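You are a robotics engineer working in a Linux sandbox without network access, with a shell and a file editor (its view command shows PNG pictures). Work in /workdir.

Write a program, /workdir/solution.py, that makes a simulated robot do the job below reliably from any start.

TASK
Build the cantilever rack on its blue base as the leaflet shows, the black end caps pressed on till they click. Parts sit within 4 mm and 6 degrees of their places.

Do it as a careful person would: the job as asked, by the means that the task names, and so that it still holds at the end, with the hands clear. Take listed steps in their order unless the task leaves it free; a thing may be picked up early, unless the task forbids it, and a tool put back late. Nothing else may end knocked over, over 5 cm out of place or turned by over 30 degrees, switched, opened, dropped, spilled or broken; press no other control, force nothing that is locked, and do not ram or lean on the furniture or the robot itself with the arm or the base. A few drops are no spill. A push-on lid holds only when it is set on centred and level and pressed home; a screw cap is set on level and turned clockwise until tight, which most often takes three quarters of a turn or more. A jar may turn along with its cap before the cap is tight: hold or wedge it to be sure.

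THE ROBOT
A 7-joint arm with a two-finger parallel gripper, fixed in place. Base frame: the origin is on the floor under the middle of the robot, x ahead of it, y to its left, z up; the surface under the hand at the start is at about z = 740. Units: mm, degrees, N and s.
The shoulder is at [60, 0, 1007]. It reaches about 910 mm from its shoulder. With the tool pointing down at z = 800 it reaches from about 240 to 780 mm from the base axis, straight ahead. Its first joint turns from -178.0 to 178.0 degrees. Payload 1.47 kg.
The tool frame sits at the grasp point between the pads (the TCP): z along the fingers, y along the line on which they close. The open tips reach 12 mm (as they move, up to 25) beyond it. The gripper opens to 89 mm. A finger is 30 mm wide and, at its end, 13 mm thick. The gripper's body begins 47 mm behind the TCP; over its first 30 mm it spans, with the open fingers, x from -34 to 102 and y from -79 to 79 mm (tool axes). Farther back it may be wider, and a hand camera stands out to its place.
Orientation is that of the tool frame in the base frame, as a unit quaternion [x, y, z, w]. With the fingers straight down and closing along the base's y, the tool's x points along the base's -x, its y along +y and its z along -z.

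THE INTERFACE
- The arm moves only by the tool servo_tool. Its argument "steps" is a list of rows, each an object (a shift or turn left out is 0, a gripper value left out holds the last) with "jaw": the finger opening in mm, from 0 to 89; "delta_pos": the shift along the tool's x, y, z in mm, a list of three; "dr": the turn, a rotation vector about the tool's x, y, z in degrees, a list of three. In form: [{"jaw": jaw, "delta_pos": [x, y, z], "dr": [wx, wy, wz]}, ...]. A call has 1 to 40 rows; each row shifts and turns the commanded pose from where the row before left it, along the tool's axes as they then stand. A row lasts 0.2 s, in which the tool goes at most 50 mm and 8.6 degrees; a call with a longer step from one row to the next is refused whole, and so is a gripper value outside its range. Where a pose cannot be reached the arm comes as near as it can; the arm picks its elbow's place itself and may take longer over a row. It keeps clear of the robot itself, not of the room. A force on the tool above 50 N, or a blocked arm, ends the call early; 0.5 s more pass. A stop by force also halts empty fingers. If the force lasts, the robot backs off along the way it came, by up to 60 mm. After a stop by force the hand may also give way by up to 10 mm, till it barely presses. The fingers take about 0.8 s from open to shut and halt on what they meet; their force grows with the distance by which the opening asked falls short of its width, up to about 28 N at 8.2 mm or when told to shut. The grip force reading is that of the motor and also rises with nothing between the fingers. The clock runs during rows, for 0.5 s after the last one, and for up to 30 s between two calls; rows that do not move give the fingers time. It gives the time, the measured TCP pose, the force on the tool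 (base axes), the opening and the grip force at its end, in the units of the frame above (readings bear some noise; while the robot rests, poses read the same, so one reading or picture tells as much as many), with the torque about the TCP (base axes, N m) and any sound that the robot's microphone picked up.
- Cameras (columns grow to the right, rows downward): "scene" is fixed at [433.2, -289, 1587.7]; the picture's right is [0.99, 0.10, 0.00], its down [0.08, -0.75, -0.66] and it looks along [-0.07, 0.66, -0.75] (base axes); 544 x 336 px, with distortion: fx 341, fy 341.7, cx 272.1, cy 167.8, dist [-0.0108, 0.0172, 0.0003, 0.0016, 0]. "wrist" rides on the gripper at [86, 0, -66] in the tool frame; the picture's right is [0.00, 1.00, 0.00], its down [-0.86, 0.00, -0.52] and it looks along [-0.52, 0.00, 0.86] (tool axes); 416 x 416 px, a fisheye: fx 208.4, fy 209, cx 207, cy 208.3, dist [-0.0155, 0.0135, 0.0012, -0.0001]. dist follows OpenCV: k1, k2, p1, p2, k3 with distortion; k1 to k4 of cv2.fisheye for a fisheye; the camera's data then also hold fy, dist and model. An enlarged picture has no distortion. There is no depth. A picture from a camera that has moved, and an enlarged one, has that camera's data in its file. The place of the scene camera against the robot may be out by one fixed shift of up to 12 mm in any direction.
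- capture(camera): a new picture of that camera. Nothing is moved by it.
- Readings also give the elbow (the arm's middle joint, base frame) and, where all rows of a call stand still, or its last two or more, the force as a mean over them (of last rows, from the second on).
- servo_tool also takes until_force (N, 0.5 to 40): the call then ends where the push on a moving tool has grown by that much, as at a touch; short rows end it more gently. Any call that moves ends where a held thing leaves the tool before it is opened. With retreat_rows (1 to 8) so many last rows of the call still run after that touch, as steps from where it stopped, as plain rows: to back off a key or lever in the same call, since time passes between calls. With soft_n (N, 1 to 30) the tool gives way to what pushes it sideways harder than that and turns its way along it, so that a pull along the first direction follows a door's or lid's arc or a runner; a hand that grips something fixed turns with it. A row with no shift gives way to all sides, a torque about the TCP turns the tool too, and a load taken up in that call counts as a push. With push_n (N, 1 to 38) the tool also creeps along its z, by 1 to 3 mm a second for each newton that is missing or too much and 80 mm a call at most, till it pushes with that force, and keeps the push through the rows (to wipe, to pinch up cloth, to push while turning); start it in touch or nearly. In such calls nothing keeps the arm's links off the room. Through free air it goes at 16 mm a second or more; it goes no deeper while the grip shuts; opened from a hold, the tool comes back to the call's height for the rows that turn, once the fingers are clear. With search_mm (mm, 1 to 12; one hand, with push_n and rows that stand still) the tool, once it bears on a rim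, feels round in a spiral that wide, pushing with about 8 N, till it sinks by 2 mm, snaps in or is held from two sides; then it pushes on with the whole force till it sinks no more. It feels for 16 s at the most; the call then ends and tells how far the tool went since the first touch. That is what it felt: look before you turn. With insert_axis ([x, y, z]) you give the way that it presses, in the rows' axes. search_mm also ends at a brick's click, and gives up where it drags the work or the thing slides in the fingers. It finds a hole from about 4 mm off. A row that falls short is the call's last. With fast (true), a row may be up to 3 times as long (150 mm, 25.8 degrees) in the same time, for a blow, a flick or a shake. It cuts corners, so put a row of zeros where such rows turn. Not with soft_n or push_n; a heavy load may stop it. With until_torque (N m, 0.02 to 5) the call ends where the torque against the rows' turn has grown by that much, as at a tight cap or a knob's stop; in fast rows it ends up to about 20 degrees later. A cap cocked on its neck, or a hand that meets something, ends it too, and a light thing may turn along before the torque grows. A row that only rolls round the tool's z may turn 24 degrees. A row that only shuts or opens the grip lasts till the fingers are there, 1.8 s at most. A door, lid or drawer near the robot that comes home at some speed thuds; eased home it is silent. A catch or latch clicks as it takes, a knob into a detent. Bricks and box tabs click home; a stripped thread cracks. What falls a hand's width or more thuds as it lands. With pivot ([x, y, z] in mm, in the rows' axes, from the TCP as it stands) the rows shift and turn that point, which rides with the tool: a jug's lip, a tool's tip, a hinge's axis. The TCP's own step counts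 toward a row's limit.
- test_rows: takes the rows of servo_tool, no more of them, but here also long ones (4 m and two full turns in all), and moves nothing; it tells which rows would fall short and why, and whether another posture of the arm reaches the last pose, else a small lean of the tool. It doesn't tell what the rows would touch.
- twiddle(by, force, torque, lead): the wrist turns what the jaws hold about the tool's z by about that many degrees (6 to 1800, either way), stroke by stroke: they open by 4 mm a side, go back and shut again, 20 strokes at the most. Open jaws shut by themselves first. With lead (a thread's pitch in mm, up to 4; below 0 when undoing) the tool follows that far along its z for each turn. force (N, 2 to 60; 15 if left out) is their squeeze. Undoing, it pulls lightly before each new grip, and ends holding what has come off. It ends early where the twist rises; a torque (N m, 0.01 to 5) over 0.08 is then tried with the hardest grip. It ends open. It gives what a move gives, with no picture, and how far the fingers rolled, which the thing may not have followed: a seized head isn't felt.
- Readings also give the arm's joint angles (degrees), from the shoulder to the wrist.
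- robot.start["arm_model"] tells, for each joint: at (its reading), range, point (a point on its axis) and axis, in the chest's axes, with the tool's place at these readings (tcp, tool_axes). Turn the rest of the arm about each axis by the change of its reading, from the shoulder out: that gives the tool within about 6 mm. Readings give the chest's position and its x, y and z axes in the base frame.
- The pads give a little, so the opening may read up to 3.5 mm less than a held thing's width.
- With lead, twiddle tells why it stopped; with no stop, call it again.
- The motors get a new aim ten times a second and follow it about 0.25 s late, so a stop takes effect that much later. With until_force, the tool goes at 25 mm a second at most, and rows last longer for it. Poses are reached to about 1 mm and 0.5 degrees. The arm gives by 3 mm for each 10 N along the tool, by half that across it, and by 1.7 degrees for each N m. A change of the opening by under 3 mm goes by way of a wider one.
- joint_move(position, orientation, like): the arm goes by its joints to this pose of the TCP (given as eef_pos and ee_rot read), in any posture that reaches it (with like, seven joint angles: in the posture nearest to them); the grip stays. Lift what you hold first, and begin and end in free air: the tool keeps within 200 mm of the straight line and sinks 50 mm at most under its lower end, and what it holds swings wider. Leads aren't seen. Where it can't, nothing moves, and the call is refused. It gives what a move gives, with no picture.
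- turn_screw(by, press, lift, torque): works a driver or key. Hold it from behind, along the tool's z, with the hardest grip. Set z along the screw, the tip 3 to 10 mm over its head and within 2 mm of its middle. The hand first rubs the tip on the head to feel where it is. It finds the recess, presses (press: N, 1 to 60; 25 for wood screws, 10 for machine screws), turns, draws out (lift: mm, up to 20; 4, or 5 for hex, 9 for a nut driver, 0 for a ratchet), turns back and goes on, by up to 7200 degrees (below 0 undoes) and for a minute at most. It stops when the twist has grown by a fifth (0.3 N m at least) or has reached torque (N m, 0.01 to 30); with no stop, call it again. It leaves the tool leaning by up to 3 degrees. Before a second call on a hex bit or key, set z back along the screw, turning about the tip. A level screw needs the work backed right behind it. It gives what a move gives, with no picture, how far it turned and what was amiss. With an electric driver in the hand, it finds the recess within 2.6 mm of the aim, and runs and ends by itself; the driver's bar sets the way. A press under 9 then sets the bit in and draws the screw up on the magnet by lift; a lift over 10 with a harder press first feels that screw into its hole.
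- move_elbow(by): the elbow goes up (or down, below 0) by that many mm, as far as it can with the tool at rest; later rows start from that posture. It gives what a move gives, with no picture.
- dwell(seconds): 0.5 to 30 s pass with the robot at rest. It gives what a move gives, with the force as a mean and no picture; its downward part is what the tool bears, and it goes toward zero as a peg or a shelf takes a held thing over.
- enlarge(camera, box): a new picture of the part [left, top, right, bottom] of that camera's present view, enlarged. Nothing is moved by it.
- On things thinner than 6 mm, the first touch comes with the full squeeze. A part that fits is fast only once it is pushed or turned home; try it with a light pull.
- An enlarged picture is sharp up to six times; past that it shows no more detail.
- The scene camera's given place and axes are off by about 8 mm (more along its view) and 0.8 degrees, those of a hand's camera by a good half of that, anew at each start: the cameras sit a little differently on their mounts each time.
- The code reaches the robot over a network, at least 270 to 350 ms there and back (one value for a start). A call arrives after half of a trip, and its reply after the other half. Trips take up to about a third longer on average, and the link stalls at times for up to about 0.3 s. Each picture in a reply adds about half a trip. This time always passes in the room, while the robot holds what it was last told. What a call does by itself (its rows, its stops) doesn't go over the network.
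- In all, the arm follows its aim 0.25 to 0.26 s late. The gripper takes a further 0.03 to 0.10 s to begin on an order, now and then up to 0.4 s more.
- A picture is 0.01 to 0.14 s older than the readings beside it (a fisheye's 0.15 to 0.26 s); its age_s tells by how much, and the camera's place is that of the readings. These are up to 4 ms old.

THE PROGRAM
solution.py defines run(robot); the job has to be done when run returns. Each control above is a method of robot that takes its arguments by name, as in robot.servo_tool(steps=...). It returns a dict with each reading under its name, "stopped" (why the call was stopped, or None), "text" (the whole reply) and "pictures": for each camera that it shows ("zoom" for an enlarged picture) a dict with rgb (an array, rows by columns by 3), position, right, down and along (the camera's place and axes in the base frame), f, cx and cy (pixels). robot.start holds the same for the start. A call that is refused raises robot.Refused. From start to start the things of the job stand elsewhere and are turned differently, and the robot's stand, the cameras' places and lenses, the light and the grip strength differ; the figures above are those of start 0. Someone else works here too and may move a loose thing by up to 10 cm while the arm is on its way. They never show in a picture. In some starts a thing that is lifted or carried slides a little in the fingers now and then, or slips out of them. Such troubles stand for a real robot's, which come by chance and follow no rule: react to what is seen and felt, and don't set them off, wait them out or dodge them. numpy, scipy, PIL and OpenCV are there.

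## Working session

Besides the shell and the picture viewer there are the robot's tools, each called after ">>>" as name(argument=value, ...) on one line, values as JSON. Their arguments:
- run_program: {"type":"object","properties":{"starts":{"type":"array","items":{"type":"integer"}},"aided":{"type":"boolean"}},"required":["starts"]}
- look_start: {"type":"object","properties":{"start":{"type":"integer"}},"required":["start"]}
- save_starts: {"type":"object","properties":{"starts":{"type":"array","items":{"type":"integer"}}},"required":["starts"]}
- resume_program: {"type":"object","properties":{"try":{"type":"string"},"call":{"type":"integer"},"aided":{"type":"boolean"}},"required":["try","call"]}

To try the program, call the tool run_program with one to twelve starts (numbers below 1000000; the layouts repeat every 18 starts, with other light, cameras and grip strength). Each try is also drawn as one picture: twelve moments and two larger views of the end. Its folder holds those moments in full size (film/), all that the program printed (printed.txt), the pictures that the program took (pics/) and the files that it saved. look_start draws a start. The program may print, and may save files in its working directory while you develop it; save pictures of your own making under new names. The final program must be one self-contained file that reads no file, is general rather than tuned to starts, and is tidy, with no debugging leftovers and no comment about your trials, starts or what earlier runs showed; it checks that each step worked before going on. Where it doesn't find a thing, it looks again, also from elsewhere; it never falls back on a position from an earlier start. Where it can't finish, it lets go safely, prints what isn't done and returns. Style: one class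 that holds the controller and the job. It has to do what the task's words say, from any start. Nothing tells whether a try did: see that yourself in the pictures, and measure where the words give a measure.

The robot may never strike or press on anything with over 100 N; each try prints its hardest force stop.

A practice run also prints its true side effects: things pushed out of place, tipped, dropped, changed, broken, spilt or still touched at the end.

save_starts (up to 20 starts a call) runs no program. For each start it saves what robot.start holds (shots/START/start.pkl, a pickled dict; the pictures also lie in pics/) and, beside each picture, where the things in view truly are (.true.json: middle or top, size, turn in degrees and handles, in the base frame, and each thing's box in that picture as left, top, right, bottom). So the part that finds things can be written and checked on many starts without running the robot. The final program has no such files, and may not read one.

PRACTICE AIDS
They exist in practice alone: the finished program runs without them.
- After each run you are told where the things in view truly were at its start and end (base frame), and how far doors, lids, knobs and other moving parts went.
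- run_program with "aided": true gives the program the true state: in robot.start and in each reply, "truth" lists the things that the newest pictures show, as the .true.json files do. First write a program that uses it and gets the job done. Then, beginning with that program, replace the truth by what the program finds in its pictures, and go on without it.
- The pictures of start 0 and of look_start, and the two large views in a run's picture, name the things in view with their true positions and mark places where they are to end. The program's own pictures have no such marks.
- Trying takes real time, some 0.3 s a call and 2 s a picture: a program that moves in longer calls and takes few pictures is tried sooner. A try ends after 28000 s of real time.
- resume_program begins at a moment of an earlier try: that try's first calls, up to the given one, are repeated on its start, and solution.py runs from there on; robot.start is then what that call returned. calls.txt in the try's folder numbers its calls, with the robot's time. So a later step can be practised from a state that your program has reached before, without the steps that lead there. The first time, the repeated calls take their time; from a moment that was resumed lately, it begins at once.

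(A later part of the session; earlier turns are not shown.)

```bash
cd /workdir/dev; cat src/f_class.py src/g_see.py
```

```text
class Stuck(Exception):
    """A move didn't work out; the job goes on from what is known then."""


class RackBuilder:
    """Sees, plans and builds."""

    def __init__(self, robot):
        self.robot = robot
        self.reading = robot.start
        self.tool = frame(Rotation.from_quat(self.reading['ee_rot']).as_matrix(), self.reading['eef_pos'])
        self.bias = np.zeros(3)     # of the tool's readings against those of its camera
        self.resting = False
        self.heard = ''
        self.mount = CAMERA
        self.greys = []
        self.table = None
        self.things = []
        self.doubts = []            # spots at which things may not be as they are known
        self.reserved = np.array([box(1200, 1200, (TABLE_Z, 1005))])
        self.held = None
        self.grip = None            # the held part's pose in the tool's frame
        self.firm_grip = None       # that pose as it was when the part was taken or last slid
        self.width = 0.0
        self.errands = []           # parts to be set aside
        self.rejected = []          # spots at which a close look didn't bear out a part
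        self.barred = []            # postures to which the arm didn't get
        self.surveys = self.pushes = self.shoves = 0
        self.unfound = 0            # how many parts the last look over the whole table left missing
        self.failed = {kind: [] for kind in PARTS}      # the grasps tried since a part of that kind last went home
        self.steps = leaflet_steps()
        self.random = np.random.default_rng(0)
    # ------------------------------------------------------------ seeing

    def add(self, kind, pose):
        self.things.append(Record(kind=kind, pose=pose, slot=None, tries=0, judged=False, stays=False,
                                  askew=False, unsure=False))
        return self.things[-1]

    def all_of(self, kind):
        return [thing for thing in self.things if thing.kind == kind]

    def scenery(self, *without):
        """The boxes of all known things but these, and their colours."""
        things = [thing for thing in self.things if thing not in without]
        return (np.concatenate([np.zeros((0, 4, 4))] + [t.pose @ SHAPES[t.kind].boxes for t in things]),
                np.concatenate([np.zeros(0, int)] + [SHAPES[t.kind].colours for t in things]))

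    def make_view(self, picture, gap):
        axes = np.array([picture['right'], picture['down'], picture['along']]).T
        tool = frame(Rotation.from_matrix(axes).as_matrix(), picture['position']) @ inverse(CAMERA)
        rgb = picture['rgb']
        if not self.greys:
            self.greys.append(table_colour(rgb[:len(rgb) * 3 // 5], np.array([150, 147, 137]), 0.2))
        grey = table_colour(rgb, np.median(self.greys, axis=0), 0.07) if picture['f'] > 130 else self.greys[0]
        self.greys.append(grey)
        return Record(
            tool=tool, f=picture['f'], centre=np.array([picture['cx'], picture['cy']]),
            tone=((rgb / grey) ** 1.6).astype(np.float32), label=colour_labels(rgb, grey),
            hand=tool @ np.concatenate([fingers(gap), HAND[[0, 2]]]))

    def best_views(self, views, points, count):
        """The views that show the most of these points, and the most sharply."""
        merits = []
        for view in views:
            eye = view.tool @ self.mount
            pixels, depth = project(view, eye, points)
            shown = (labels_at(view.label, pixels) != HIDDEN) & np.isinf(ray_hits(eye[:3, 3], points, view.hand)).all(1)
            merits.append(shown.mean() * np.sqrt(view.f / depth.mean()))
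        return [views[k] for k in np.argsort(merits)[::-1][:count] if merits[k] > 0]

    def sights(self, views, kind, pose, *without, count=6):
        """The best views of a thing, each with its camera's pose and the other boxes that lie in line with it."""
        boxes, colours = self.scenery(*without)
        result = []
        for view in self.best_views(views, moved(pose, SHAPES[kind].inside[:12]), count):
            eye = view.tool @ self.mount
            every = np.concatenate([boxes, view.hand])
            line = eye[:3, 3] + np.linspace(0.1, 1.2, 12)[:, None] * (pose[:3, 3] - eye[:3, 3])
            near = box_distance(line, every).min(0) < SHAPES[kind].reach + 45
            result.append((view, eye, every[near], np.r_[colours, [BLACK] * len(view.hand)][near]))
        return result

    @staticmethod
    def edge_evidence(kind, pose, sights, reach):
        """Rows for the thing's pose and the camera's mount, offsets, weights, scales, and the share that fits."""
        local = inverse(pose)
        table, fitting, total = [np.zeros((0, 15))], 0, 0
        for view, eye, boxes, colours in sights:
            eye = local @ eye
            points, out, offset, found, grain, clear = match_edges(SHAPES[kind], eye, view, reach, (local @ boxes, colours))
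            fitting += clear @ (found & (np.abs(offset) < 0.5 + 0.7 * grain))
            total += clear.sum()
            points, out, offset, grain, clear = (array[found] for array in (points, out, offset, grain, clear))
            seen = (points - eye[:3, 3]) @ eye[:3, :3]
            weight = clear ** 2 * min(1, 25 / max(len(points), 1)) / ((0.4 * grain) ** 2 + (0.001 * seen[:, 2]) ** 2 + 0.02)
            table.append(np.c_[edge_rows(points, out), -edge_rows(seen, out @ eye[:3, :3]), offset, weight,
                               np.maximum(reach / 5, 0.15 + 0.4 * grain)])
        return np.vstack(table), fitting / (total + 5)

    def fit(self, kind, pose, sights, reaches, holds):
        """The pose nearby at which the thing's outline meets the edges in the pictures, and how well it does."""
        start, share = pose, 0
        for reach in reaches:
            table, share = self.edge_evidence(kind, pose, sights, reach)
            pose = stepped(pose, robust_step(table[:, :6], *table[:, 12:].T, holds, difference(start, pose)))
        return pose, share

    @staticmethod
    def coverage(kind, pose, sights, labels=None):
        """For each view: the thing's visible area, the part with its colour, and the sum of its votes."""
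        local = inverse(pose)
        return np.array([match_faces(SHAPES[kind], local @ eye, view, labels[view] if labels else view.label,
                                     (local @ boxes, colours))
                         for view, eye, boxes, colours in sights]).reshape(-1, 3)

    def calibrate(self, pose, views, reaches):
        """Fit the camera's place on the hand together with the base's pose, and give that pose."""
        holds = block_diag(FLAT, firmness((5, 5, 9, 0.5, 0.5, 0.5)))
        for reach in reaches:
            sights = self.sights(views, 'base', pose, *self.all_of('base'), count=12)
            table = self.edge_evidence('base', pose, sights, reach)[0]
            drift = np.r_[difference(levelled(pose), pose), difference(CAMERA, self.mount)]
            step = robust_step(table[:, :12], *table[:, 12:].T, holds, drift)
            self.mount, pose = stepped(self.mount, step[6:]), stepped(pose, step[:6])
        return pose

    def unclaimed(self, views, colour, *without):
        """Each view's labels without the hand and the leaflet, and without what known things of this colour explain."""
        boxes, colours = self.scenery(*without)
        labels = {}
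        for view in views:
            eye = view.tool @ self.mount
            label = labels[view] = view.label.copy()
            known = boxes if colour == BLACK else boxes[colours == colour]
            label[(label == colour) & outline_mask(view, eye, known, 2.5)] = CLAIMED
            for leaflet in self.all_of('leaflet'):
                label[outline_mask(view, eye, leaflet.pose @ LEAFLET_TILES, 2.5)] = CLAIMED
            label[outline_mask(view, eye, view.hand, 2)] = HIDDEN
        return labels

    def likelihood(self, views, labels, votes, corner, pitch, size):
        """The mean vote of the views at each point of a grid."""
        table = np.float32(np.c_[votes, np.arange(CLAIMED + 1) != HIDDEN])
        total = np.zeros((*size, 2), np.float32)
        for view in views:
            total += spread_over(view, view.tool @ self.mount, table[labels[view]], corner, pitch, size)
        return total[..., 0] / np.maximum(total[..., 1], 2)

    def over_table(self, heights):
        """The corner, pitch and size of the grid that lies at these evenly spaced heights over the table's cells."""
        return (self.table.cells[0, 0] + heights[0] * UP, (CELL, CELL, heights[-1] - heights[len(heights) - 2]),
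                (*self.table.within.shape, len(heights)))

    def sweep(self, volume, samples, weights, headings):
        """The few poses flat on the table at which weighted samples meet the most in a volume over its cells."""
        padded = np.pad(np.moveaxis(volume, 2, 0), ((0, 0), (60, 60), (60, 60))).astype(np.float32)
        rows, columns = self.table.within.shape
        scores = np.zeros((len(headings), rows, columns), np.float32)
        for score, heading in zip(scores, headings):
            for (i, j, k), weight in zip(np.rint(moved(turn(z=heading), samples) / CELL).astype(int), weights):
                score += np.float32(weight) * padded[k, 60 + i:60 + i + rows, 60 + j:60 + j + columns]
        scores *= self.table.within
        poses = []
        while len(poses) < 3 and scores.max() > 0:
            k, i, j = np.unravel_index(scores.argmax(), scores.shape)
            poses.append(shift(*self.table.cells[i, j]) @ turn(z=headings[k]))
            scores[np.abs(headings - headings[k]) < 20, max(i - 3, 0):i + 4, max(j - 3, 0):j + 4] = 0
        return poses

    def find_leaflet(self, views):
        """The leaflet stands where the views from before it all show print, and agree on that print."""
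        heights, heading = CELL * np.arange(46), azimuth(self.table.top[:3, 3]) - 90
        points = np.float32(self.table.cells[:, :, None] + UP * heights[:, None])
        normal = np.float32((turn(z=heading) @ LEAFLET_LEAN)[:3, 2])
        sums = squares = 0
        for view in views:
            eye, light = view.tool @ self.mount, np.log(view.tone.mean(2) + 0.05)
            ink = cv2.GaussianBlur(light, (0, 0), view.f / 130) - cv2.GaussianBlur(light, (0, 0), view.f / 40)
            paper = cv2.blur(np.float32(view.label == GREY), (9, 9)) > 0.3
            density = cv2.blur(np.float32((np.abs(ink) > 0.12) & paper), (int(view.f / 6) | 1,) * 2)
            maps = np.dstack([np.tanh(12 * ink) * paper, paper, np.clip(10 * density - 1.4, -1, 1), np.ones_like(ink)])
            maps[outline_mask(view, eye, view.hand, 6)] = 0
            facing = np.clip(2.5 * unit(np.float32(eye[:3, 3]) - points) @ normal, 0, 1)
            seen = spread_over(view, eye, np.float32(maps), *self.over_table(heights)) * facing[..., None]
            sums, squares = sums + seen, squares + seen[..., 0] ** 2
        ink, paper, printed, count = np.moveaxis(sums, 3, 0)
        volume = (ink ** 2 - squares) / np.maximum(paper, 3) + 2 * printed / np.maximum(count, 2)
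        face = SHAPES['leaflet'].face[SHAPES['leaflet'].normal[:, 2] > 0.5]
        face = moved(LEAFLET_LEAN, face[face[:, 1] > 25])
        poses = self.sweep(volume, face, np.ones(len(face)), heading + np.arange(-60, 60, 1.5))
        self.things = [thing for thing in self.things if thing.kind != 'leaflet']
        return [self.add('leaflet', pose @ inverse(LEAFLET_PRINT) @ LEAFLET_LEAN) for pose in poses[:1]]

    def flat_poses(self, views, labels, kind):
        """The likeliest poses of the base or of a holder."""
        form = SHAPES[kind]
        spread = np.arange(-160, 161, 9.0)
        samples = np.array(list(product(spread, spread, [form.boxes[0, 2, 3]])))
        outside = box_distance(samples, form.boxes).min(1)
        inner, ring = outside < 0, (outside > 4) & (outside < 14)
        volume = self.likelihood(views, labels, VOTES[form.colours[0]], *self.over_table([1.7 * samples[0, 2]]))
        weights = inner / inner.sum() - 0.6 * ring / ring.sum()
        poses = self.sweep(volume, samples[inner | ring] * (1, 1, 0), weights[inner | ring], np.arange(0, 180, 5))
        return [pose @ turn(z=half) for pose in poses for half in (0, 180)]

    def find_holders(self, views):
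        """Find the wooden holders that aren't known yet, the clearest first, since they look much alike."""
        while True:
            labels = self.unclaimed(views, WOOD)
            fits = [(self.appraise(kind, pose, self.sights(views, kind, pose), labels, (10, 10, 5, 3, 2)), kind)
                    for kind in HOLDERS if not self.all_of(kind) for pose in self.flat_poses(views, labels, kind)]
            fits = [(fit.score * fit.share, fit.pose, kind) for fit, kind in fits if fit.sound]
            if not fits:
                return
            _, pose, kind = max(fits, key=lambda fit: fit[0])
            self.add(kind, pose)

    def follow_holders(self, views, spot, reach):
        """Correct the poses of the holders near a spot, and look round for those that have been pushed aside."""
        for thing in [thing for thing in self.things if thing.kind in HOLDERS]:
            kind = thing.kind
            if box_distance(spot[None], thing.pose @ SHAPES[kind].boxes).min() < reach:
                sights, labels = self.sights(views, kind, thing.pose, thing), self.unclaimed(views, WOOD, thing)
                here = self.appraise(kind, thing.pose, sights, labels, (4, 3, 2))
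                poses = [thing.pose] + self.flat_poses(views, labels, kind) if here.share < 0.45 else []
                fits = [self.appraise(kind, pose, sights, labels, (12, 10, 5, 3, 2))
                        for pose in poses if np.linalg.norm((pose - thing.pose)[:3, 3]) < 120]
                best = max([fit for fit in fits if fit.share > here.share + 0.15] + [here], key=lambda fit: fit.score * fit.sound)
                LOG('holder', kind, round(here.share, 2), round(best.share, 2), best.sound, (best.pose - thing.pose)[:2, 3]) if poses else 0
                if best.sound and best.share > 0.5:
                    thing.pose = best.pose

    def place_base(self, views):
        """Find the base, and by it the camera's true place on the hand."""
        labels = self.unclaimed(views, BLUE)
        trials = []
        for pose in self.flat_poses(views, labels, 'base')[:2]:
            self.mount = CAMERA
            pose = self.calibrate(pose, views, (16, 12, 8, 5, 3))
            trials.append((self.appraise('base', pose, self.sights(views, 'base', pose), labels, (2,)), self.mount))
        best, self.mount = max(trials, key=lambda trial: trial[0].score, default=(None, CAMERA))
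        return best and best.sound and self.add('base', best.pose)

    def plausibility(self, kind, pose, *without):
        """Less for a part that is sunk into other things, and less if they don't bear it up."""
        if kind not in PARTS:
            return 1.0
        form = SHAPES[kind]
        solid = np.concatenate([self.scenery(*without)[0], GROUND[None]])
        solid = solid[box_distance(pose[None, :3, 3], solid)[0] < form.reach + 5]
        if len(solid) == 0:
            return 0.5
        points = moved(pose, np.vstack([form.edge, form.face]))
        distance = box_distance(points, solid).min(1)
        touching = (points[distance < 3.5] - moved(pose, form.centre[None]))[:, :2].astype(np.float32)
        borne = len(touching) > 2 and cv2.pointPolygonTest(cv2.convexHull(touching), (0.0, 0.0), True) > -3
        return 0.95 ** max(-distance.min() - 2, 0) * (1 if borne else 0.75)

    def appraise(self, kind, pose, sights, labels, reaches, *without):
        """Fit the thing from this pose on, and tell how well the views bear it out."""
        form = SHAPES[kind]
        pose, share = self.fit(kind, pose, sights, reaches, leeway(kind, pose))
        area, right, gain = self.coverage(kind, pose, sights, labels).T
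        showing = ((right > 0.4 * area) & (right > 0.03 * form.area.sum())).sum()
        score = gain.sum() * (0.1 + share) * self.plausibility(kind, pose, *without)
        if kind == 'cap' and pose[2, 2] < 0.9:
            score *= 0.7
        sound = share > 0.35 and showing >= 2 and gain.sum() > 0.3 * area.sum()
        sound &= moved(pose, form.vertices)[:, 2].min() > TABLE_Z - 6
        DEBUG(kind, pose[:3, 3], pose[2, :3], round(share, 2), showing, round(gain.sum() / (area.sum() + 1), 2), self.plausibility(kind, pose, *without), int(score))
        return SimpleNamespace(pose=pose, share=share, score=score, sound=sound)

    def best_variant(self, kind, pose, sights, labels, *without):
        """The best fit among the poses in which the part's main piece fills the same space."""
        spine, _, variants = SPINES[kind]
        poses = [pose @ spine @ variant @ inverse(spine) for variant in variants]
        if kind == 'cap':
            poses += [shift(x, y) @ pose for pose in poses if pose[2, 2] > 0.9 for x, y in 1.2 * CORNERS[::2, :2]]
        if kind == 'cap' or (kind == 'upright' and abs(pose[2, 2]) > 0.98):
            poses = [self.lowered(kind, pose, *without) for pose in poses]
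        odds = [self.plausibility(kind, pose, *without) for pose in poses]
        fits = [self.appraise(kind, pose, sights, labels, (4, 3, 2), *without)
                for pose, chance in zip(poses, odds) if chance > 0.5 * max(odds)]
        return max(fits, key=lambda fit: fit.score)

    def lowered(self, kind, pose, *without):
        """The pose moved up or down till the thing rests on the table or on a holder."""
        boxes, colours = self.scenery(*without)
        rises = TABLE_Z - moved(pose, SHAPES[kind].vertices)[:, 2].min() + np.arange(0, 40, 2.0)
        poses = np.array([shift(z=rise) @ pose for rise in rises])
        return poses[(clearance(poses[:, None] @ SHAPES[kind].boxes, boxes[colours == WOOD], 0) > -1.5).argmax()]

    def rough_poses(self, kind, seed, views, labels):
        """A few poses near the seed in which the part lies within what all views show of its colour."""
        form = SHAPES[kind]
        pitch = np.clip(form.reach / 20, 2.5, 6)
        spine, leans, _ = SPINES[kind]
        room = form.reach + 10
        low = np.r_[seed[:2] - 2 * room, max(TABLE_Z - 1.5 * pitch, seed[2] - 2 * form.reach - 10)]
        size = np.ceil(np.array([4 * room, 4 * room, 2 * form.reach + 50]) / pitch).astype(int) + 3
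        volume = self.likelihood(views, labels, VOTES[form.colours[0]], low, (pitch,) * 3, size)
        volume[:, :, [0, 1, -1]] = -1
        inside = moved(inverse(spine) @ form.boxes[0], np.random.default_rng(0).uniform(-0.9, 0.9, (60, 3)))
        turns = [turn(z=yaw) @ turn(y=lean) for lean in leans
                 for yaw in np.arange(0, 360 if 0 < lean < 90 else 180, np.clip(500 / form.reach, 5, 20))
                 if lean or yaw < 1]
        anchors = np.argwhere(volume > 0.35)
        anchors = anchors[np.linalg.norm(low[:2] + pitch * anchors[:, :2] - seed[:2], axis=1) < room]
        if len(anchors) == 0:
            return []
        anchors = anchors[::len(anchors) // 2000 + 1]
        padded = np.pad(volume, ((0, 0), (0, 0), (30, 30)), constant_values=-1).copy()
        strides = np.array(padded.strides) // padded.itemsize
        cells = np.rint(moved(np.array(turns), inside) / pitch).astype(int) @ strides
        scores = np.array([padded.take(((anchors + (0, 0, 30)) @ strides)[:, None] + row).mean(1) for row in cells])
        poses = []
        axes = np.array(turns)[:, :3, 2]
        while len(poses) < 4 and scores.max() > 0.15:
            k, a = np.unravel_index(scores.argmax(), scores.shape)
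            poses.append(shift(*low + pitch * anchors[a]) @ turns[k])
            alike = np.abs(axes @ axes[k]) > np.cos(2 * pitch / form.reach + 0.05)
            scores[np.ix_(alike, np.linalg.norm(anchors - anchors[a], axis=1) < 3.5)] = 0
        return [pose @ turn(x=flip) @ turn(z=roll) @ inverse(spine) for pose in poses for flip in (0, 180)
                for roll in {'pin': [0], 'cap': range(0, 90, 15)}.get(kind, range(0, 360, 30))]

    def recognise(self, kind, seed, views, labels):
        """Try to account for what is seen at the seed as a part of this kind."""
        form, (spine, _, variants) = SHAPES[kind], SPINES[kind]
        near = self.best_views(views, seed + min(form.reach / 2, 20) * CORNERS, 6)
        poses = self.rough_poses(kind, seed, near, labels)
        if not poses:
            return False
        first = np.clip(form.reach / 6, 4, 10)
        sights = self.sights(views, kind, poses[0])
        for slide in (True, False):
            gains = [self.coverage(kind, pose, sights[:4], labels)[:, 2].sum() for pose in poses]
            fits = [self.appraise(kind, poses[k], sights, labels, (first, first, first / 2, 3))
                    for k in np.argsort(gains)[::-1][:5 if slide else 3]]
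            best = max(fits, key=lambda fit: fit.score)
            if not slide or form.reach < 100:
                break
            poses = [best.pose @ spine @ shift(z=z) @ variant @ inverse(spine)
                     for z in range(-72, 73, 8) for variant in variants]
        if best.share > 0.2:
            best = self.best_variant(kind, best.pose, self.sights(views, kind, best.pose), labels)
        return best.sound and self.add(kind, best.pose)

    def find(self, views, kind, heights):
        """Look at these heights for the parts of this kind that aren't known yet; gives the spots that stay unclear."""
        form = SHAPES[kind]
        spot = np.sort(halves(form.boxes[0]))[1]
        points = self.table.cells[:, :, None] + UP * heights[:, None]
        untried = (self.table.inset > (5 if kind == 'cap' else -20)) & (radius(self.table.cells) < 900)
        unclear, odds = [], None
        for place in self.rejected:
            if sum(np.linalg.norm(other - place) < 10 for other in self.rejected) > 1:
                untried &= np.linalg.norm(self.table.cells[..., :2] - place[:2], axis=2) > 25
        while len(unclear) < 5 and len(self.all_of(kind)) < form.count:
            if odds is None:
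                labels = self.unclaimed(views, form.colours[0])
                odds = self.likelihood(views, labels, VOTES[form.colours[0]], *self.over_table(heights))
                odds = np.maximum(odds, 0)
                odds = cv2.GaussianBlur(odds, (0, 0), spot / 10) - 1.5 * cv2.GaussianBlur(odds, (0, 0), 6)
            best = np.unravel_index((odds * untried[..., None]).argmax(), odds.shape)
            if odds[best] < 0.1 or not untried[best[:2]]:
                break
            if self.recognise(kind, points[best], views, labels):
                odds = None
            else:
                untried &= np.linalg.norm(points[:, :, 0, :2] - points[best][:2], axis=2) > 2 * spot + 10
                unclear.append(points[best])
        return unclear

    def map_table(self, views):
        """Find the grey work table among its neighbours, as a grid of cells that are on it."""
        steps = np.arange(-1320, 1321, CELL)
        cells = np.stack(np.meshgrid(steps + SHOULDER[0], steps, [TABLE_Z], indexing='ij'), -1)[:, :, 0]
        votes = self.likelihood(views, self.unclaimed(views, GREY), TABLE_VOTES, cells[0, 0], (CELL,) * 3,
                                (*cells.shape[:2], 1))[..., 0]
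        middle = (len(steps) // 2,) * 2
        trials = []
        for heading in np.arange(0, 360, 1.5):
            turned = cv2.warpAffine(votes, cv2.getRotationMatrix2D(middle, -heading, 1), votes.shape)
            score = cv2.blur(turned, tuple(np.int32(2 * halves(TABLE)[1::-1] / CELL).tolist()))
            near = (np.abs(steps[:, None]) < 500) & (steps > 400) & (steps < 900)
            i, j = np.unravel_index(np.where(near, score, -1).argmax(), score.shape)
            trials.append((score[i, j], heading, steps[i], steps[j]))
        _, heading, x, y = max(trials)
        top = shift(SHOULDER[0]) @ turn(z=heading) @ shift(x, y) @ TABLE
        inset = -box_distance(cells.reshape(-1, 3), top[None]).reshape(votes.shape)
        j, i, columns, rows = cv2.boundingRect(np.uint8(inset > -20))
        crop = np.s_[i:i + rows, j:j + columns]
        self.table = SimpleNamespace(cells=cells[crop], inset=inset[crop], within=inset[crop] > -20, top=top)
```

```bash
cd /workdir/dev; export OMP_NUM_THREADS=1 OPENBLAS_NUM_THREADS=1; cat show.py | head -40; cat rp.py; grep -E "^6(3[5-9]|4[0-3]) " ../runs/027_start191/calls.txt | cut -c1-120; grep -E "plan arm|confirm arm" ../runs/027_start191/log.txt | sed 's/  */ /g' | cut -c1-150
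```

```text
from t6 import *
def show(items,fn='/tmp/m.png',cols=3,size=520):
    ims=[];lab=[]
    for r,calls in items:
        P,L=pickle.load(open(glob.glob(f'/workdir/runs/*{r}/data.pkl')[-1],'rb')); b=RackBuilder(Fake())
        for c in calls:
            p=min(P,key=lambda p:abs(p['call']-c)); q=p if 'things' in p else P[-2]; b.greys=[q['grey']]; v=b.make_view(p,p['gap']); b.mount=q['mount']; setworld(b,q)
            ims.append(overlay(b,v,p['rgb'],1.5)); lab.append('%s %d'%(r,p['call']))
    mont(ims,min(cols,len(ims)),fn,size,lab)
if __name__=='__main__':
    show([(a.split(':')[0],list(map(int,a.split(':')[1].split(',')))) for a in sys.argv[1:]])
from dv import *
import os
class Run:
    def __init__(s,name):
        s.dir=glob.glob(f'/workdir/runs/{name}*')[-1]; s.P,s.L=pickle.load(open(s.dir+'/data.pkl','rb'))
    def at(s,call):
        f=[x for x in sorted(glob.glob(s.dir+'/snap/*.pkl')) if int(x[-8:-4])<=call][-1]
        b=RackBuilder(Fake()); b.__dict__.update(pickle.load(open(f,'rb'))); return b
    def views(s,b,a,c): return [b.make_view(p,p['gap']) for p in s.P if a<=p['call']<=c]
    def rgb(s,call): return min(s.P,key=lambda p:abs(p['call']-call))['rgb']
    def truth(s,call): return next(l['truth'] for l in s.L[call-1::-1] if l.get('truth'))
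def dbg(): rack.DEBUG=print
class Done(Exception): pass
class Replay:
    class Refused(Exception): pass
    def __init__(s,r,k,end): s.r=r; s.k=k; s.end=end; s.start=dict(pictures=dict(wrist=dict(f=208.4,cx=207,cy=208.3,rgb=np.zeros((416,416,3))))); s.truth=None
    def __getattr__(s,name):
        def f(**a):
            if s.k>=s.end: raise Done('end')
            l=s.r.L[s.k]; s.k+=1
            if l['call']!=name: raise Done('diverged at %d: %s for %s'%(s.k,name,l['call']))
            if 'refused' in l: raise s.Refused(l['refused'])
            s.truth=l.get('truth') or s.truth
            return dict(l,pictures={'zoom':next((p for p in s.r.P if p['call']==s.k),None)})
        return f
def truthfn(get):
    def truth(kind,pose,tool=None):
        c=[x for x in get() or [] if x['name'].endswith(kind)]
        if not c: return ''
        p=pose[:3,3]+(31*UP if kind=='base' else 0); t=min(c,key=lambda x:np.linalg.norm(x['centre']-p))
        e=(p-t['centre'])@(np.eye(3) if tool is None else tool[:3,:3])
        return 'T%s tilt %.0f/%.0f'%(e.round(1),np.degrees(np.arccos(np.clip(pose[2,2],-1,1))),t['tilt'])
    return truth
def replay(r,call,end=None,cls=None):
    f=[x for x in sorted(glob.glob(r.dir+'/snap/*.pkl')) if int(x[-8:-4])<call][-1]
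    b=(cls or RackBuilder)(Fake()); b.__dict__.update(pickle.load(open(f,'rb'))); R=b.robot=Replay(r,int(f[-8:-4]),end or call)
    rack.TRUTH=truthfn(lambda:R.truth); rack.LOG=lambda *a:print(R.k,*a)
    try:
        while True:
            try: b.advance()
            except Stuck as e: print('STUCK',e)
    except Done as e: print(e)
    return b
635 1042.9 s servo_tool
636 1045.0 s joint_move
637 1046.7 s joint_move
638 1048.0 s dwell
639 1048.3 s enlarge
640 1052.3 s joint_move
641 1053.6 s dwell
642 1053.9 s enlarge
643 1057.8 s joint_move
368 451s plan arm 2.0 [470. 52. 769.] [ 0. -22. 35.] [-0. 0.3 -1. ] [ 2. 8. -0. 137. 16. 37. 27.] 
375 456s confirm arm [-0.3 -0.6 0.1 -0.2 0.3 -0. ] 0.88 [0.8 0.9] T[ 0.5 -0.1 -0.5] tilt 10/10
382 464s plan arm 0.1 [ 339. -361. 799.] [ -0. -22. 35.] [-0. 0.3 -1. ] [-58. 4. -0. 139. 25. 32. 101.] 
394 482s plan arm 9.5 [516. -89. 771.] [ 0. -36. 31.] [-0. 0. -1.] [ 47. 28. -60. 124. 28. 56. 158.] 
402 489s confirm arm [ 1.1 0.6 -0.1 0.4 -2.5 -0.1] 0.75 [0.9 0.5] T[ 0.6 -0.1 -0.4] tilt 11/10
411 496s plan arm 9.7 [516. -89. 771.] [ 0. -24. 31.] [-0. 0. -1.] [ 46. 31. -60. 122. 30. 56. 157.] 
420 502s confirm arm [ 0.9 0.6 -0.5 -0. -1.1 -0.2] 0.74 [1. 0.5] T[ 0.6 0. -0.7] tilt 10/10
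427 509s plan arm 4.6 [ 338. -179. 799.] [ -0. -24. 32.] [ 0. -0. -1.] [ 2. -21. -40. 159. -21. 40. 161.] 
495 581s plan arm 3.4 [ 218. -136. 750.] [ 0. -27. 36.] [-0. 0.5 -0.9] [-68. 11. 0. 146. 23. 67. 12.] 
503 587s confirm arm [-0.7 0.1 -0.3 -0.1 0.9 0.1] 0.79 [1. 1.] T[ 0.6 0.6 -0.3] tilt 16/16
512 596s plan arm 0.3 [ 338. -360. 877.] [ -0. -23. 46.] [-0. 0.5 -0.9] [-65. -9. -0. 140. 42. 43. 86.] 
534 618s plan arm 10.1 [356. 97. 750.] [ 0. 15. 20.] [-0. -0.5 -0.9] [ 16. 4. -0. 147. 5. 42. 9.] 
541 622s confirm arm [ 0.5 -0. -0.6 -0.2 0. 0.1] 0.97 [1. 0.9] T[ 0.4 0.7 -0.5] tilt 16/16
556 639s plan arm 5.8 [415. 163. 750.] [ 0. 2. 35.] [-0. 0.3 -1. ] [ 11. 12. -0. 138. 43. 47. 42.] 
563 644s confirm arm [ 0.2 -0.1 -0.8 -0.1 -0.1 0.2] 0.97 [1. 1.] T[ 0.5 0. -0.5] tilt 15/16
570 651s plan arm 4.0 [ 338. -180. 877.] [-0. 2. 34.] [-0. 0.3 -1. ] [ 1. -40. -40. 159. -24. 43. 161.] 
634 732s plan arm 13.2 [282. -86. 759.] [-22. -5. 13.] [ 0.7 0.7 -0. ] [ 12. -1. -0. 161. -44. 58. 161.] 
642 738s confirm arm [ 0.4 0.9 -0.5 0.2 -0.5 -0.1] 0.6 [1. 0.1] T[ 0.7 -0.3 -0.6] tilt 90/90
753 826s plan arm 13.3 [282. -86. 758.] [-22. -5. 13.] [ 0.7 0.7 -0. ] [ 12. 0. -0. 160. -44. 59. 160.] 
760 832s confirm arm [-0.1 1. -0.2 0.2 -0.2 -0.8] 0.62 [1. 0.1] T[ 0.8 0. -0.6] tilt 90/90
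871 922s plan arm 13.4 [282. -86. 758.] [-22. -5. 13.] [ 0.7 0.7 -0. ] [ 12. -0. -0. 160. -44. 58. 160.] 
878 929s confirm arm [ 0.3 1.2 -0.1 0.1 0.2 -0.4] 0.56 [0.9 0.1] T[ 0.7 -0.3 -0.8] tilt 90/90
989 1020s plan arm 13.3 [282. -86. 758.] [-22. -5. 13.] [ 0.7 0.7 -0. ] [ 12. 0. -0. 160. -44. 59. 161.] 
996 1027s confirm arm [-0.7 1.2 -0.6 0.3 0. -0.8] 0.59 [0.1 1. ] T[ 1. -0.3 -0.3] tilt 90/90
1108 1110s plan arm 10.8 [ 499. -137. 761.] [ 25. -36. 13.] [-1. 0. -0.] [-26. 36. -0. 100. 23. 67. 123.] 
1115 1115s confirm arm [-1.6 1.2 0.4 -0.1 1.5 -1.4] 0.65 [0.8 1. ] T[ 0. 1.1 -1. ] tilt 118/119
1130 1136s plan arm 4.5 [414. 163. 750.] [23. -3. 13.] [-0.9 0.5 -0. ] [ 35. 21. 0. 125. -27. 57. -30.] 
1137 1140s confirm arm [-0.4 -0.5 -0.2 -0.3 -0.2 0.1] 0.93 [1. 1.] T[ 0.5 0.1 -0.4] tilt 90/90
1144 1147s plan arm 2.4 [ 338. -360. 955.] [23. -2. 13.] [-0.9 0.5 0. ] [-79. 50. 0. 75. 56. 129. 133.] 
1171 1174s plan arm 13.4 [282. -86. 759.] [-22. -5. 13.] [ 0.7 0.7 -0. ] [ 11. -0. -0. 160. -44. 58. 160.] 
1179 1180s confirm arm [ 0.2 1.1 -0.1 0. -0.3 -0.2] 0.61 [0.9 0.1] T[ 0.9 -0.1 -0.5] tilt 89/90
1298 1275s plan arm 13.3 [282. -86. 758.] [-22. -5. 13.] [ 0.7 0.7 -0. ] [ 11. -0. -0. 160. -43. 58. 159.] 
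1307 1284s confirm arm [-0.1 1. -0.5 -0.2 0.3 -0.1] 0.6 [0.9 0.1] T[ 1. -0.2 -0.5] tilt 90/90
1429 1387s plan arm 13.4 [282. -86. 758.] [-22. -5. 13.] [ 0.7 0.7 -0. ] [ 12. -0. -0. 160. -44. 58. 160.] 
1437 1395s confirm arm [ 0.2 1. -0.1 0. -0. -0.2] 0.56 [0.9 0.1] T[ 0.9 -0.1 -0.7] tilt 90/90
```

```bash
cd /workdir/dev; export OMP_NUM_THREADS=1 OPENBLAS_NUM_THREADS=1; python3 show.py 027_start191:639,642,402,420,1307,1437
```

```text
(no output)
```

View /tmp/m.png

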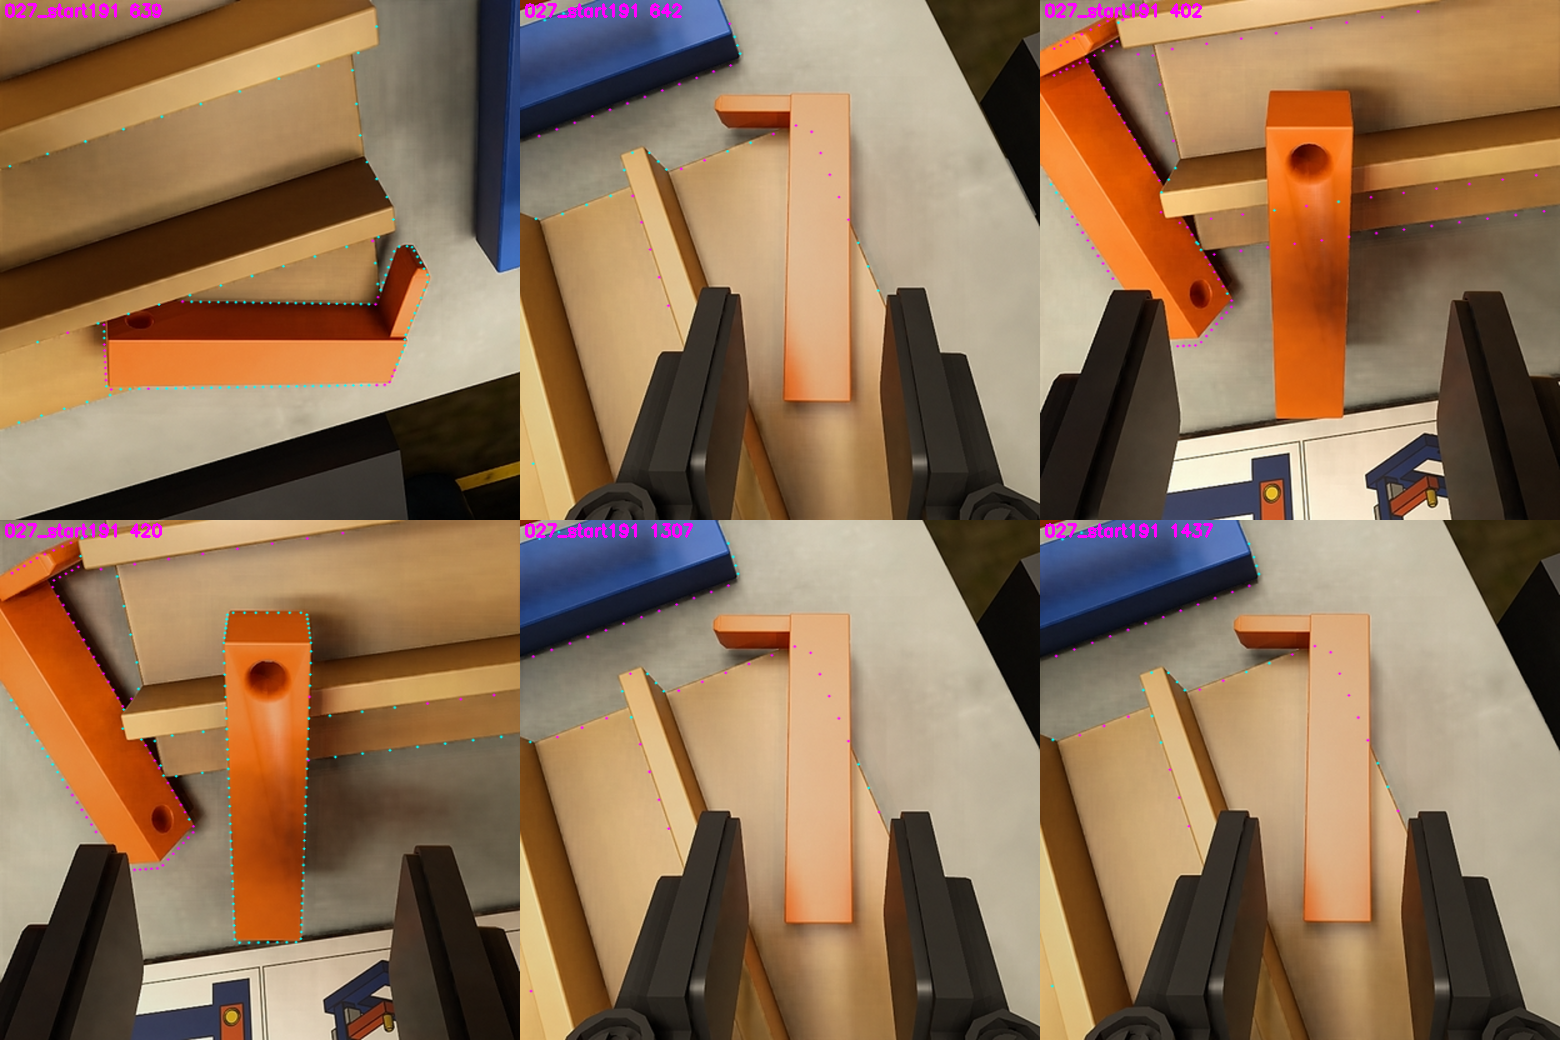

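```bash
cd /workdir/dev; cat src/d_vision.py
```

```text
# ---------------------------------------------------------------- pictures

def table_colour(rgb, guess, tolerance):
    """The colour of the grey table in this picture: that of the pixels with nearly the tint of the guess."""
    pixels = cv2.blur(rgb, (3, 3))[::3, ::3].reshape(-1, 3)
    light = pixels / guess
    alike = (np.ptp(light, axis=1) < tolerance * light.mean(1)) & (light.mean(1) > 0.6)
    return np.median(pixels[alike], axis=0) if alike.mean() > 0.06 else guess


def colour_labels(rgb, grey):
    """The colour of each pixel. Hues are taken in linear light, where glare doesn't change them."""
    smooth = cv2.GaussianBlur(rgb.astype(np.float32), (0, 0), 0.6)
    light = smooth / grey.astype(np.float32)
    hue = (cv2.cvtColor(light ** 2.2, cv2.COLOR_RGB2HSV)[..., 0] + 20) % 360 - 20
    value, chroma = light.max(2), np.ptp(light, axis=2)
    pure = chroma / (value + 1e-6)
    bluish = cv2.GaussianBlur(light[..., 2] - light[..., 1], (0, 0), 1.2) > np.interp(value, (0.45, 0.75, 0.85), (0.008, 0.012, 0.024))
    label = np.full(hue.shape, OTHER, np.uint8)
    label[pure < 0.16] = GREY
    dark = ((value < 0.45) & (chroma < 0.07)) | ((value < 0.85) & (pure < 0.16) & bluish)
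    label[dark | ((cv2.morphologyEx(np.uint8(dark), cv2.MORPH_CLOSE, np.ones((3, 3))) > 0) & (value < 0.7))] = BLACK
    label[(hue > 222) & (hue < 250) & (pure > 0.24) & (chroma > 0.055)] = BLUE
    label[(hue > 90) & (hue < 150) & (pure > 0.22) & (chroma > 0.04)] = GREEN
    warm = (hue < 68) & (pure > 0.16) & (chroma > 0.1)
    label[warm] = WOOD
    label[warm & (hue > 45 - 18 * pure) & ((pure > 0.36) | (hue > 56)) & (value > 0.4)] = YELLOW
    label[warm & (pure > 0.3) & (hue < np.where(smooth[..., 0] > 247, 26, 4.5 + 12.5 * value))] = ORANGE
    return label


def project(view, eye, points):
    """The pixels at which a camera with the pose eye shows these points, and their depths."""
    local = (points - eye[:3, 3]) @ eye[:3, :3]
    depth = np.maximum(local[..., 2], 1.0)
    return local[..., :2] / depth[..., None] * view.f + view.centre, depth


def labels_at(label, pixels):
    index = np.rint(pixels).astype(int)
    x, y = index[..., 0], index[..., 1]
    inside = (x >= 0) & (y >= 0) & (x < label.shape[1]) & (y < label.shape[0])
    return np.where(inside, label.ravel()[np.where(inside, y * label.shape[1] + x, 0)], HIDDEN)


def spread_over(view, eye, image, corner, pitch, size):
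    """What a picture shows at each point of a grid (x, y, z); zero where the point is out of sight."""
    lens = np.array([[view.f, 0, view.centre[0]], [0, view.f, view.centre[1]], [0, 0, 1]])
    grid = lens @ (inverse(eye) @ frame(np.diag(pitch), corner))[:3]
    flat = grid[2, 0] * np.arange(size[0])[:, None] + grid[2, 1] * np.arange(size[1])
    layers = np.zeros((size[2], size[0], size[1], *image.shape[2:]), np.float32)
    for k, layer in enumerate(layers):
        plane = np.c_[grid[:, 1], grid[:, 0], grid[:, 3] + k * grid[:, 2]]
        cv2.warpPerspective(image, plane, (size[1], size[0]), layer, cv2.INTER_LINEAR | cv2.WARP_INVERSE_MAP)
        if flat.min() + plane[2, 2] < 20:
            layer[flat + plane[2, 2] < 20] = 0
    return np.moveaxis(layers, 0, 2)


def outline_mask(view, eye, boxes, grow):
    """The pixels that these boxes cover when they are grown by so many mm."""
    mask = np.zeros(view.label.shape, np.uint8)
    pixels, depth = project(view, eye, moved(boxes, RIMS * (1 + grow / halves(boxes))[:, None]))
    for points, ahead in zip(np.rint(pixels).astype(np.int32), depth > 5):
        if ahead.any():
            cv2.fillConvexPoly(mask, cv2.convexHull(points[ahead]), 1)
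    return mask > 0


def votes_for(colour):
    """How strongly a pixel with each label speaks for or against a thing of this colour."""
    votes = np.full(CLAIMED + 1, -0.15)
    votes[[GREY, OTHER, PRINT, WOOD, BLACK, HIDDEN, CLAIMED]] = -1, -0.7, -1, -0.5, -0.4, 0, 0
    votes[colour] = 0.3 if colour == GREY else 1
    if colour == GREY:
        votes[[BLUE, BLACK, OTHER, WOOD]] = -1, 0, 0, -0.2
    return votes


VOTES = np.array([votes_for(colour) for colour in range(PRINT + 1)])
TABLE_VOTES = np.array([1, 0.5, 1, 1, 0, -1, 0, -1.5, 0, 0, 0])
TAPS = np.arange(-10, 11)
LAGS = TAPS[:, None] - TAPS[4:-4]
SLOPE = (LAGS * np.exp(-LAGS ** 2 / 4.5) / 4.3).astype(np.float32)
STEP = (-np.sign(LAGS) * (np.abs(LAGS) <= 4) / 4).astype(np.float32)


def find_edges(view, pixels, pace, colour, sense):
    """Search across edges, six paces either way, for where a colour ends (sense 1), begins (-1) or is shaded (0).

    Gives how many paces off each edge lies, whether there is one, and whether another part covers the spot.
    """
    grid = (pixels[:, None] + pace[:, None] * TAPS[:, None]).astype(np.float32)
    tone = np.swapaxes(cv2.remap(view.tone, grid, None, cv2.INTER_LINEAR), 1, 2)
    slope = tone @ SLOPE
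    slope = np.linalg.norm(slope - 0.6 * slope.mean(1, keepdims=True), axis=1)
    labels = cv2.remap(view.label, grid, None, cv2.INTER_NEAREST)
    within = labels == colour[:, None]
    covered = ((labels >= BLUE) & (labels <= YELLOW) & ~within)[:, 5:11].mean(1) > 0.6
    change = np.where(sense[:, None] == 0, 1, np.clip(within @ STEP * sense[:, None], 0, 1))
    rows = np.arange(len(pixels))
    best = (slope * (0.05 + change) * np.exp(-(TAPS[4:-4] / 9) ** 2)).argmax(1).clip(1, 11)
    for _ in range(2):
        best = (best + slope[rows[:, None], best[:, None] + (-1, 0, 1)].argmax(1) - 1).clip(1, 11)
    a, b, c = (slope[rows, best + k] for k in (-1, 0, 1))
    found = (b >= np.maximum(a, c)) & (change[rows, best] > 0.2) & ((sense != 0) | (b > 0.025 * tone.mean((1, 2))))
    return best - 6 + np.clip((a - c) / np.minimum(2 * (a - 2 * b + c), -1e-9), -1, 1), found, covered


def match_edges(form, eye, view, reach, others):
    """Look for the outline of a shape within reach of where it should be.

    The camera's pose eye and the other things (boxes, colours) are given in the shape's frame. For each
    visible point of the outline this gives its place, its outward direction, how far out the picture shows
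    it, whether it does, the size of a pixel there, and a weight that is lower where no colour changes.
    A black thing merges with its shadow, so the creases round its top count as outline too.
    """
    origin = eye[:3, 3]
    facing = np.einsum('nkj,nj->nk', form.sides, origin - form.edge)
    crease = (facing.min(1) > 0) & (np.abs(form.sides[:, :, 2]).max(1) > 0.99) & (form.colours[0] == BLACK)
    on = np.flatnonzero((facing[:, 0] * facing[:, 1] < 0) | crease)
    out = unit(np.cross(form.tangent[on], form.edge[on] - origin))
    out *= np.sign(np.einsum('nj,nkj->n', out, form.sides[on]))[:, None]
    owner = form.edge_piece[on]
    points = form.edge[on] + out * form.rounding[owner, None]
    pixels, depth = project(view, eye, points)
    keep = (depth > 20) & (pixels > 6).all(1) & (pixels < np.array(view.label.shape[::-1]) - 7).all(1)
    points, out, owner, pixels, crease = points[keep], out[keep], owner[keep], pixels[keep], crease[on][keep]
    if len(points) == 0:
        return points, out, np.zeros(0), np.zeros(0, bool), np.zeros(0), np.zeros(0)
    across = project(view, eye, points + out)[0] - pixels
    grain = 1 / np.linalg.norm(across, axis=1)
    boxes, colours = np.concatenate([form.boxes, others[0]]), np.concatenate([form.colours, others[1]])
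    aside = out * np.maximum(0.8, 1.3 * grain)[:, None]
    hits = ray_hits(origin, np.vstack([points - aside, points + aside]), boxes).reshape(2, len(points), -1)
    hits[:, np.arange(len(points)), owner] = np.inf
    nearest = hits.min(2) - np.linalg.norm(points - origin, axis=1)
    own, beyond = colours[owner], np.where(np.isfinite(nearest[1]), colours[hits[1].argmin(1)], GREY)
    sense = np.where(own == GREY, -1 * (beyond == BLUE), (beyond != own) & ~crease)
    keep = (nearest[0] > -2.5) & (nearest[1] > np.where(sense == 0, 4, -6)) & ((sense != 0) | (reach <= 4))
    if not keep.any():
        return points[keep], out[keep], np.zeros(0), np.zeros(0, bool), np.zeros(0), np.zeros(0)
    pace = np.maximum(reach / 6, grain[keep] / 2)
    offset, found, covered = find_edges(view, pixels[keep], across[keep] * pace[:, None],
                                        np.where(own == GREY, beyond, own)[keep], sense[keep])
    weight = np.where((sense == 0) & ~crease, 0.4, 1)[keep] * np.where(covered, 0.1, 1)
    return points[keep], out[keep], offset * pace, found, grain[keep], weight


def match_faces(form, eye, view, label, others):
    """The visible area of a shape, the part of it that has the right colour, and the sum of its votes."""
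    origin = eye[:3, 3]
    area = form.area * np.einsum('nj,nj->n', form.normal, unit(origin - form.face))
    seen = labels_at(label, project(view, eye, form.face)[0])
    on = np.flatnonzero((area > 0) & (seen != HIDDEN))
    if len(on) == 0:
        return np.zeros(3)
    hits = ray_hits(origin, form.face[on], np.concatenate([form.boxes, others[0]]))
    hits[np.arange(len(on)), form.face_piece[on]] = np.inf
    on = on[hits.min(1) > np.linalg.norm(form.face[on] - origin, axis=1) - 1.5]
    colour = form.colours[form.face_piece[on]]
    painted = colour != GREY
    return np.array([painted, painted & (seen[on] == colour), VOTES[colour, seen[on]]]) @ area[on]


def edge_maps(view):
    """How clearly a picture shows a level edge at each pixel, and how clearly an upright one."""
    light, maps = np.log(view.tone + 0.02), []
    for axis, way in enumerate((1, -1)):
        smooth = cv2.GaussianBlur(light, (0, 0), **dict(zip(('sigmaX', 'sigmaY'), (2.5, 0.8)[::way])))
        slope = np.linalg.norm(np.gradient(smooth, axis=axis), axis=2)
        ridge = np.maximum(slope - cv2.blur(slope, (1, 11)[::way]), 0)
        maps.append(ridge / (cv2.dilate(ridge, np.ones((11, 1)[::way], np.uint8)) + 0.02))
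    return maps


def unhidden(form, origins, points):
    """Whether each of these points of a shape can be seen from each origin (origins by points)."""
    pace, free = 1 / (np.float32(origins[:, None] - points) + 1e-6), True
    for bounds in form.boxes:
        middle, half = np.float32(bounds[:3, 3] - points) * pace, np.float32(halves(bounds) - 1.6) * np.abs(pace)
        enter = np.maximum.reduce(np.moveaxis(middle - half, 2, 0).copy())
        leave = np.minimum.reduce(np.moveaxis(middle + half, 2, 0).copy())
        free = free & ((enter > leave) | (enter < 0))
    return free


def explained(form, poses, rays):
    """For each pose of a part in a camera's frame, the share of these lines of sight that meet it."""
    origins, pace, met = inverse(poses)[:, None, :3, 3], 1 / (np.float32(rays @ poses[:, :3, :3]) + 1e-6), False
    for bounds in form.boxes:
        middle, half = np.float32(bounds[:3, 3] - origins) * pace, np.float32(halves(bounds) + 1) * np.abs(pace)
        met = met | ((middle - half).max(2) < (middle + half).min(2))
    return met.sum(1) / (len(rays) + 1)


def grip_merits(form, view, poses, maps, tolerance):
    """How well a picture bears out each of many poses of a held part in the camera's frame.

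    The maps tell of level and upright edges, of the part's colour, and of what the hand leaves in sight.
    Creases count as well as the outline, and level edges count double, since they show how the part has slid.
    """
    origins = inverse(poses)[:, :3, 3]

    def pixels(points):
        return np.float32(project(view, np.eye(4), moved(poses, points))[0])

    def sample(image, where):
        return cv2.remap(image, where, None, cv2.INTER_LINEAR)

    def mean(weights, values):
        return (weights * values).sum(1) / (weights.sum(1) + weights[0].sum() + 20) * 2

    level = np.abs(form.tangent @ poses[0, 0, :3]) > 0.7
    on = np.flatnonzero(level | (np.arange(len(level)) % 3 == 0))
    sides, points = form.sides[on], form.edge[on] - form.blunt * form.sides[on].sum(1)
    facing = np.einsum('mkj,nj->knm', sides, origins) > np.einsum('mkj,mj->km', sides, points)[:, None]
    shown = (facing[0] ^ facing[1]) | (facing[0] & ((sides[:, 0] * sides[:, 1]).sum(1) < 0.5))
    where = pixels(points)
    length = np.minimum(np.linalg.norm(pixels(points + form.tangent[on]) - where, axis=2) * 100 / view.f, 1.5)
    window = np.ones((2 * int(tolerance * view.f / 100) + 1,) * 2, np.uint8)
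    found = np.where(level[on], *(sample(cv2.dilate(image, window), where) for image in maps[:2]))
    merit = mean(shown * unhidden(form, origins, points) * sample(maps[3], where) * length * (3 + 3 * level[on]),
                 found - 0.25)
    on = np.flatnonzero(form.colours[form.face_piece] != GREY)[::len(form.face) // 300 + 1]
    rays, where = origins[:, None] - form.face[on], pixels(form.face[on])
    square = np.maximum(np.einsum('mj,nmj->nm', form.normal[on], unit(rays)), 0)
    area = square * form.area[on] * unhidden(form, origins, form.face[on]) * 1e4 / (rays ** 2).sum(2)
    votes = sample(maps[2], where)
    return merit + 0.4 * mean(area * sample(maps[3], where), votes * np.where(votes < 0, np.minimum(2.5 * square, 1), 1))


def edge_rows(points, out):
    """How far each outline point moves outward for a step (shift, rotation vector) of its frame."""
    return np.c_[out, np.radians(np.cross(points, out))]


def firmness(spreads, about=np.eye(4)):
    """Rows that hold a pose to where it is, within these spreads of shift and turn in the frame about."""
    axes = about[:3, :3].T
    rows = np.r_[edge_rows(np.tile(about[:3, 3], (3, 1)), axes), np.c_[np.zeros((3, 3)), axes]]
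    return rows / np.array(spreads, float)[:, None]


def robust_step(rows, offsets, weights, scales, holds, drift):
    """The step that best explains the offsets, paying little heed to those far beyond their scales.

    Outlines may show a little too wide or too narrow all round, so that is solved for as well.
    """
    rows, holds, drift = np.c_[rows, np.ones(len(rows))], block_diag(holds, 1 / 0.3), np.r_[drift, 0]
    step = np.zeros(rows.shape[1])
    for widen in (2.0, 1.4, 1.0, 1.0):
        trust = weights / (1 + ((offsets - rows @ step) / (widen * scales)) ** 2)
        step = np.linalg.solve(rows.T @ (rows * trust[:, None]) + holds.T @ holds,
                               rows.T @ (offsets * trust) - holds.T @ holds @ drift)
    LASTD[0] = step[-1]
    return step[:-1]


# The frame of each part's main piece with z along its axis, the leans of that axis that are searched, and
# the turns that leave the main piece in the same space.
ROLLS = [turn(x=flip) @ turn(z=roll) for flip in (0, 180) for roll in (0, 90, 180, 270)]
SPINES = {'upright': (np.eye(4), (0, 80, 85, 90), ROLLS),
          'tie': (shift(z=13) @ turn(y=90), (0, 70, 78, 84, 90), ROLLS),
          'arm': (shift(z=13) @ turn(x=90), (0, 45, 60, 74, 82, 90), ROLLS),
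          'pin': (shift(z=8), (0, 90), ROLLS[::4]),
          'cap': (shift(z=1), (0,), ROLLS[::4] + [roll @ turn(x=90) for roll in ROLLS[:4]])}
CELL = 6.0
DEBUG = lambda *a: None
LOG = print
TRUTH = SHOW = lambda *a: ""
LASTD = [0]
FLAT = firmness((30, 30, 0.3, 0.1, 0.1, 15))


def leeway(kind, pose):
    """How firmly a first guess at a pose is held. A cap's outline tells little of its lean or its height."""
    if kind not in PARTS:
        return FLAT
    lean = {'cap': 0.2, 'pin': 4}.get(kind, 15)
    grounded = kind == 'cap' and abs(moved(pose, SHAPES[kind].vertices)[:, 2].min() - TABLE_Z) < 0.01
    return firmness((10, 10, 0.25 if grounded else 10, lean, lean, 15), frame(pose[:3, :3].T))
```

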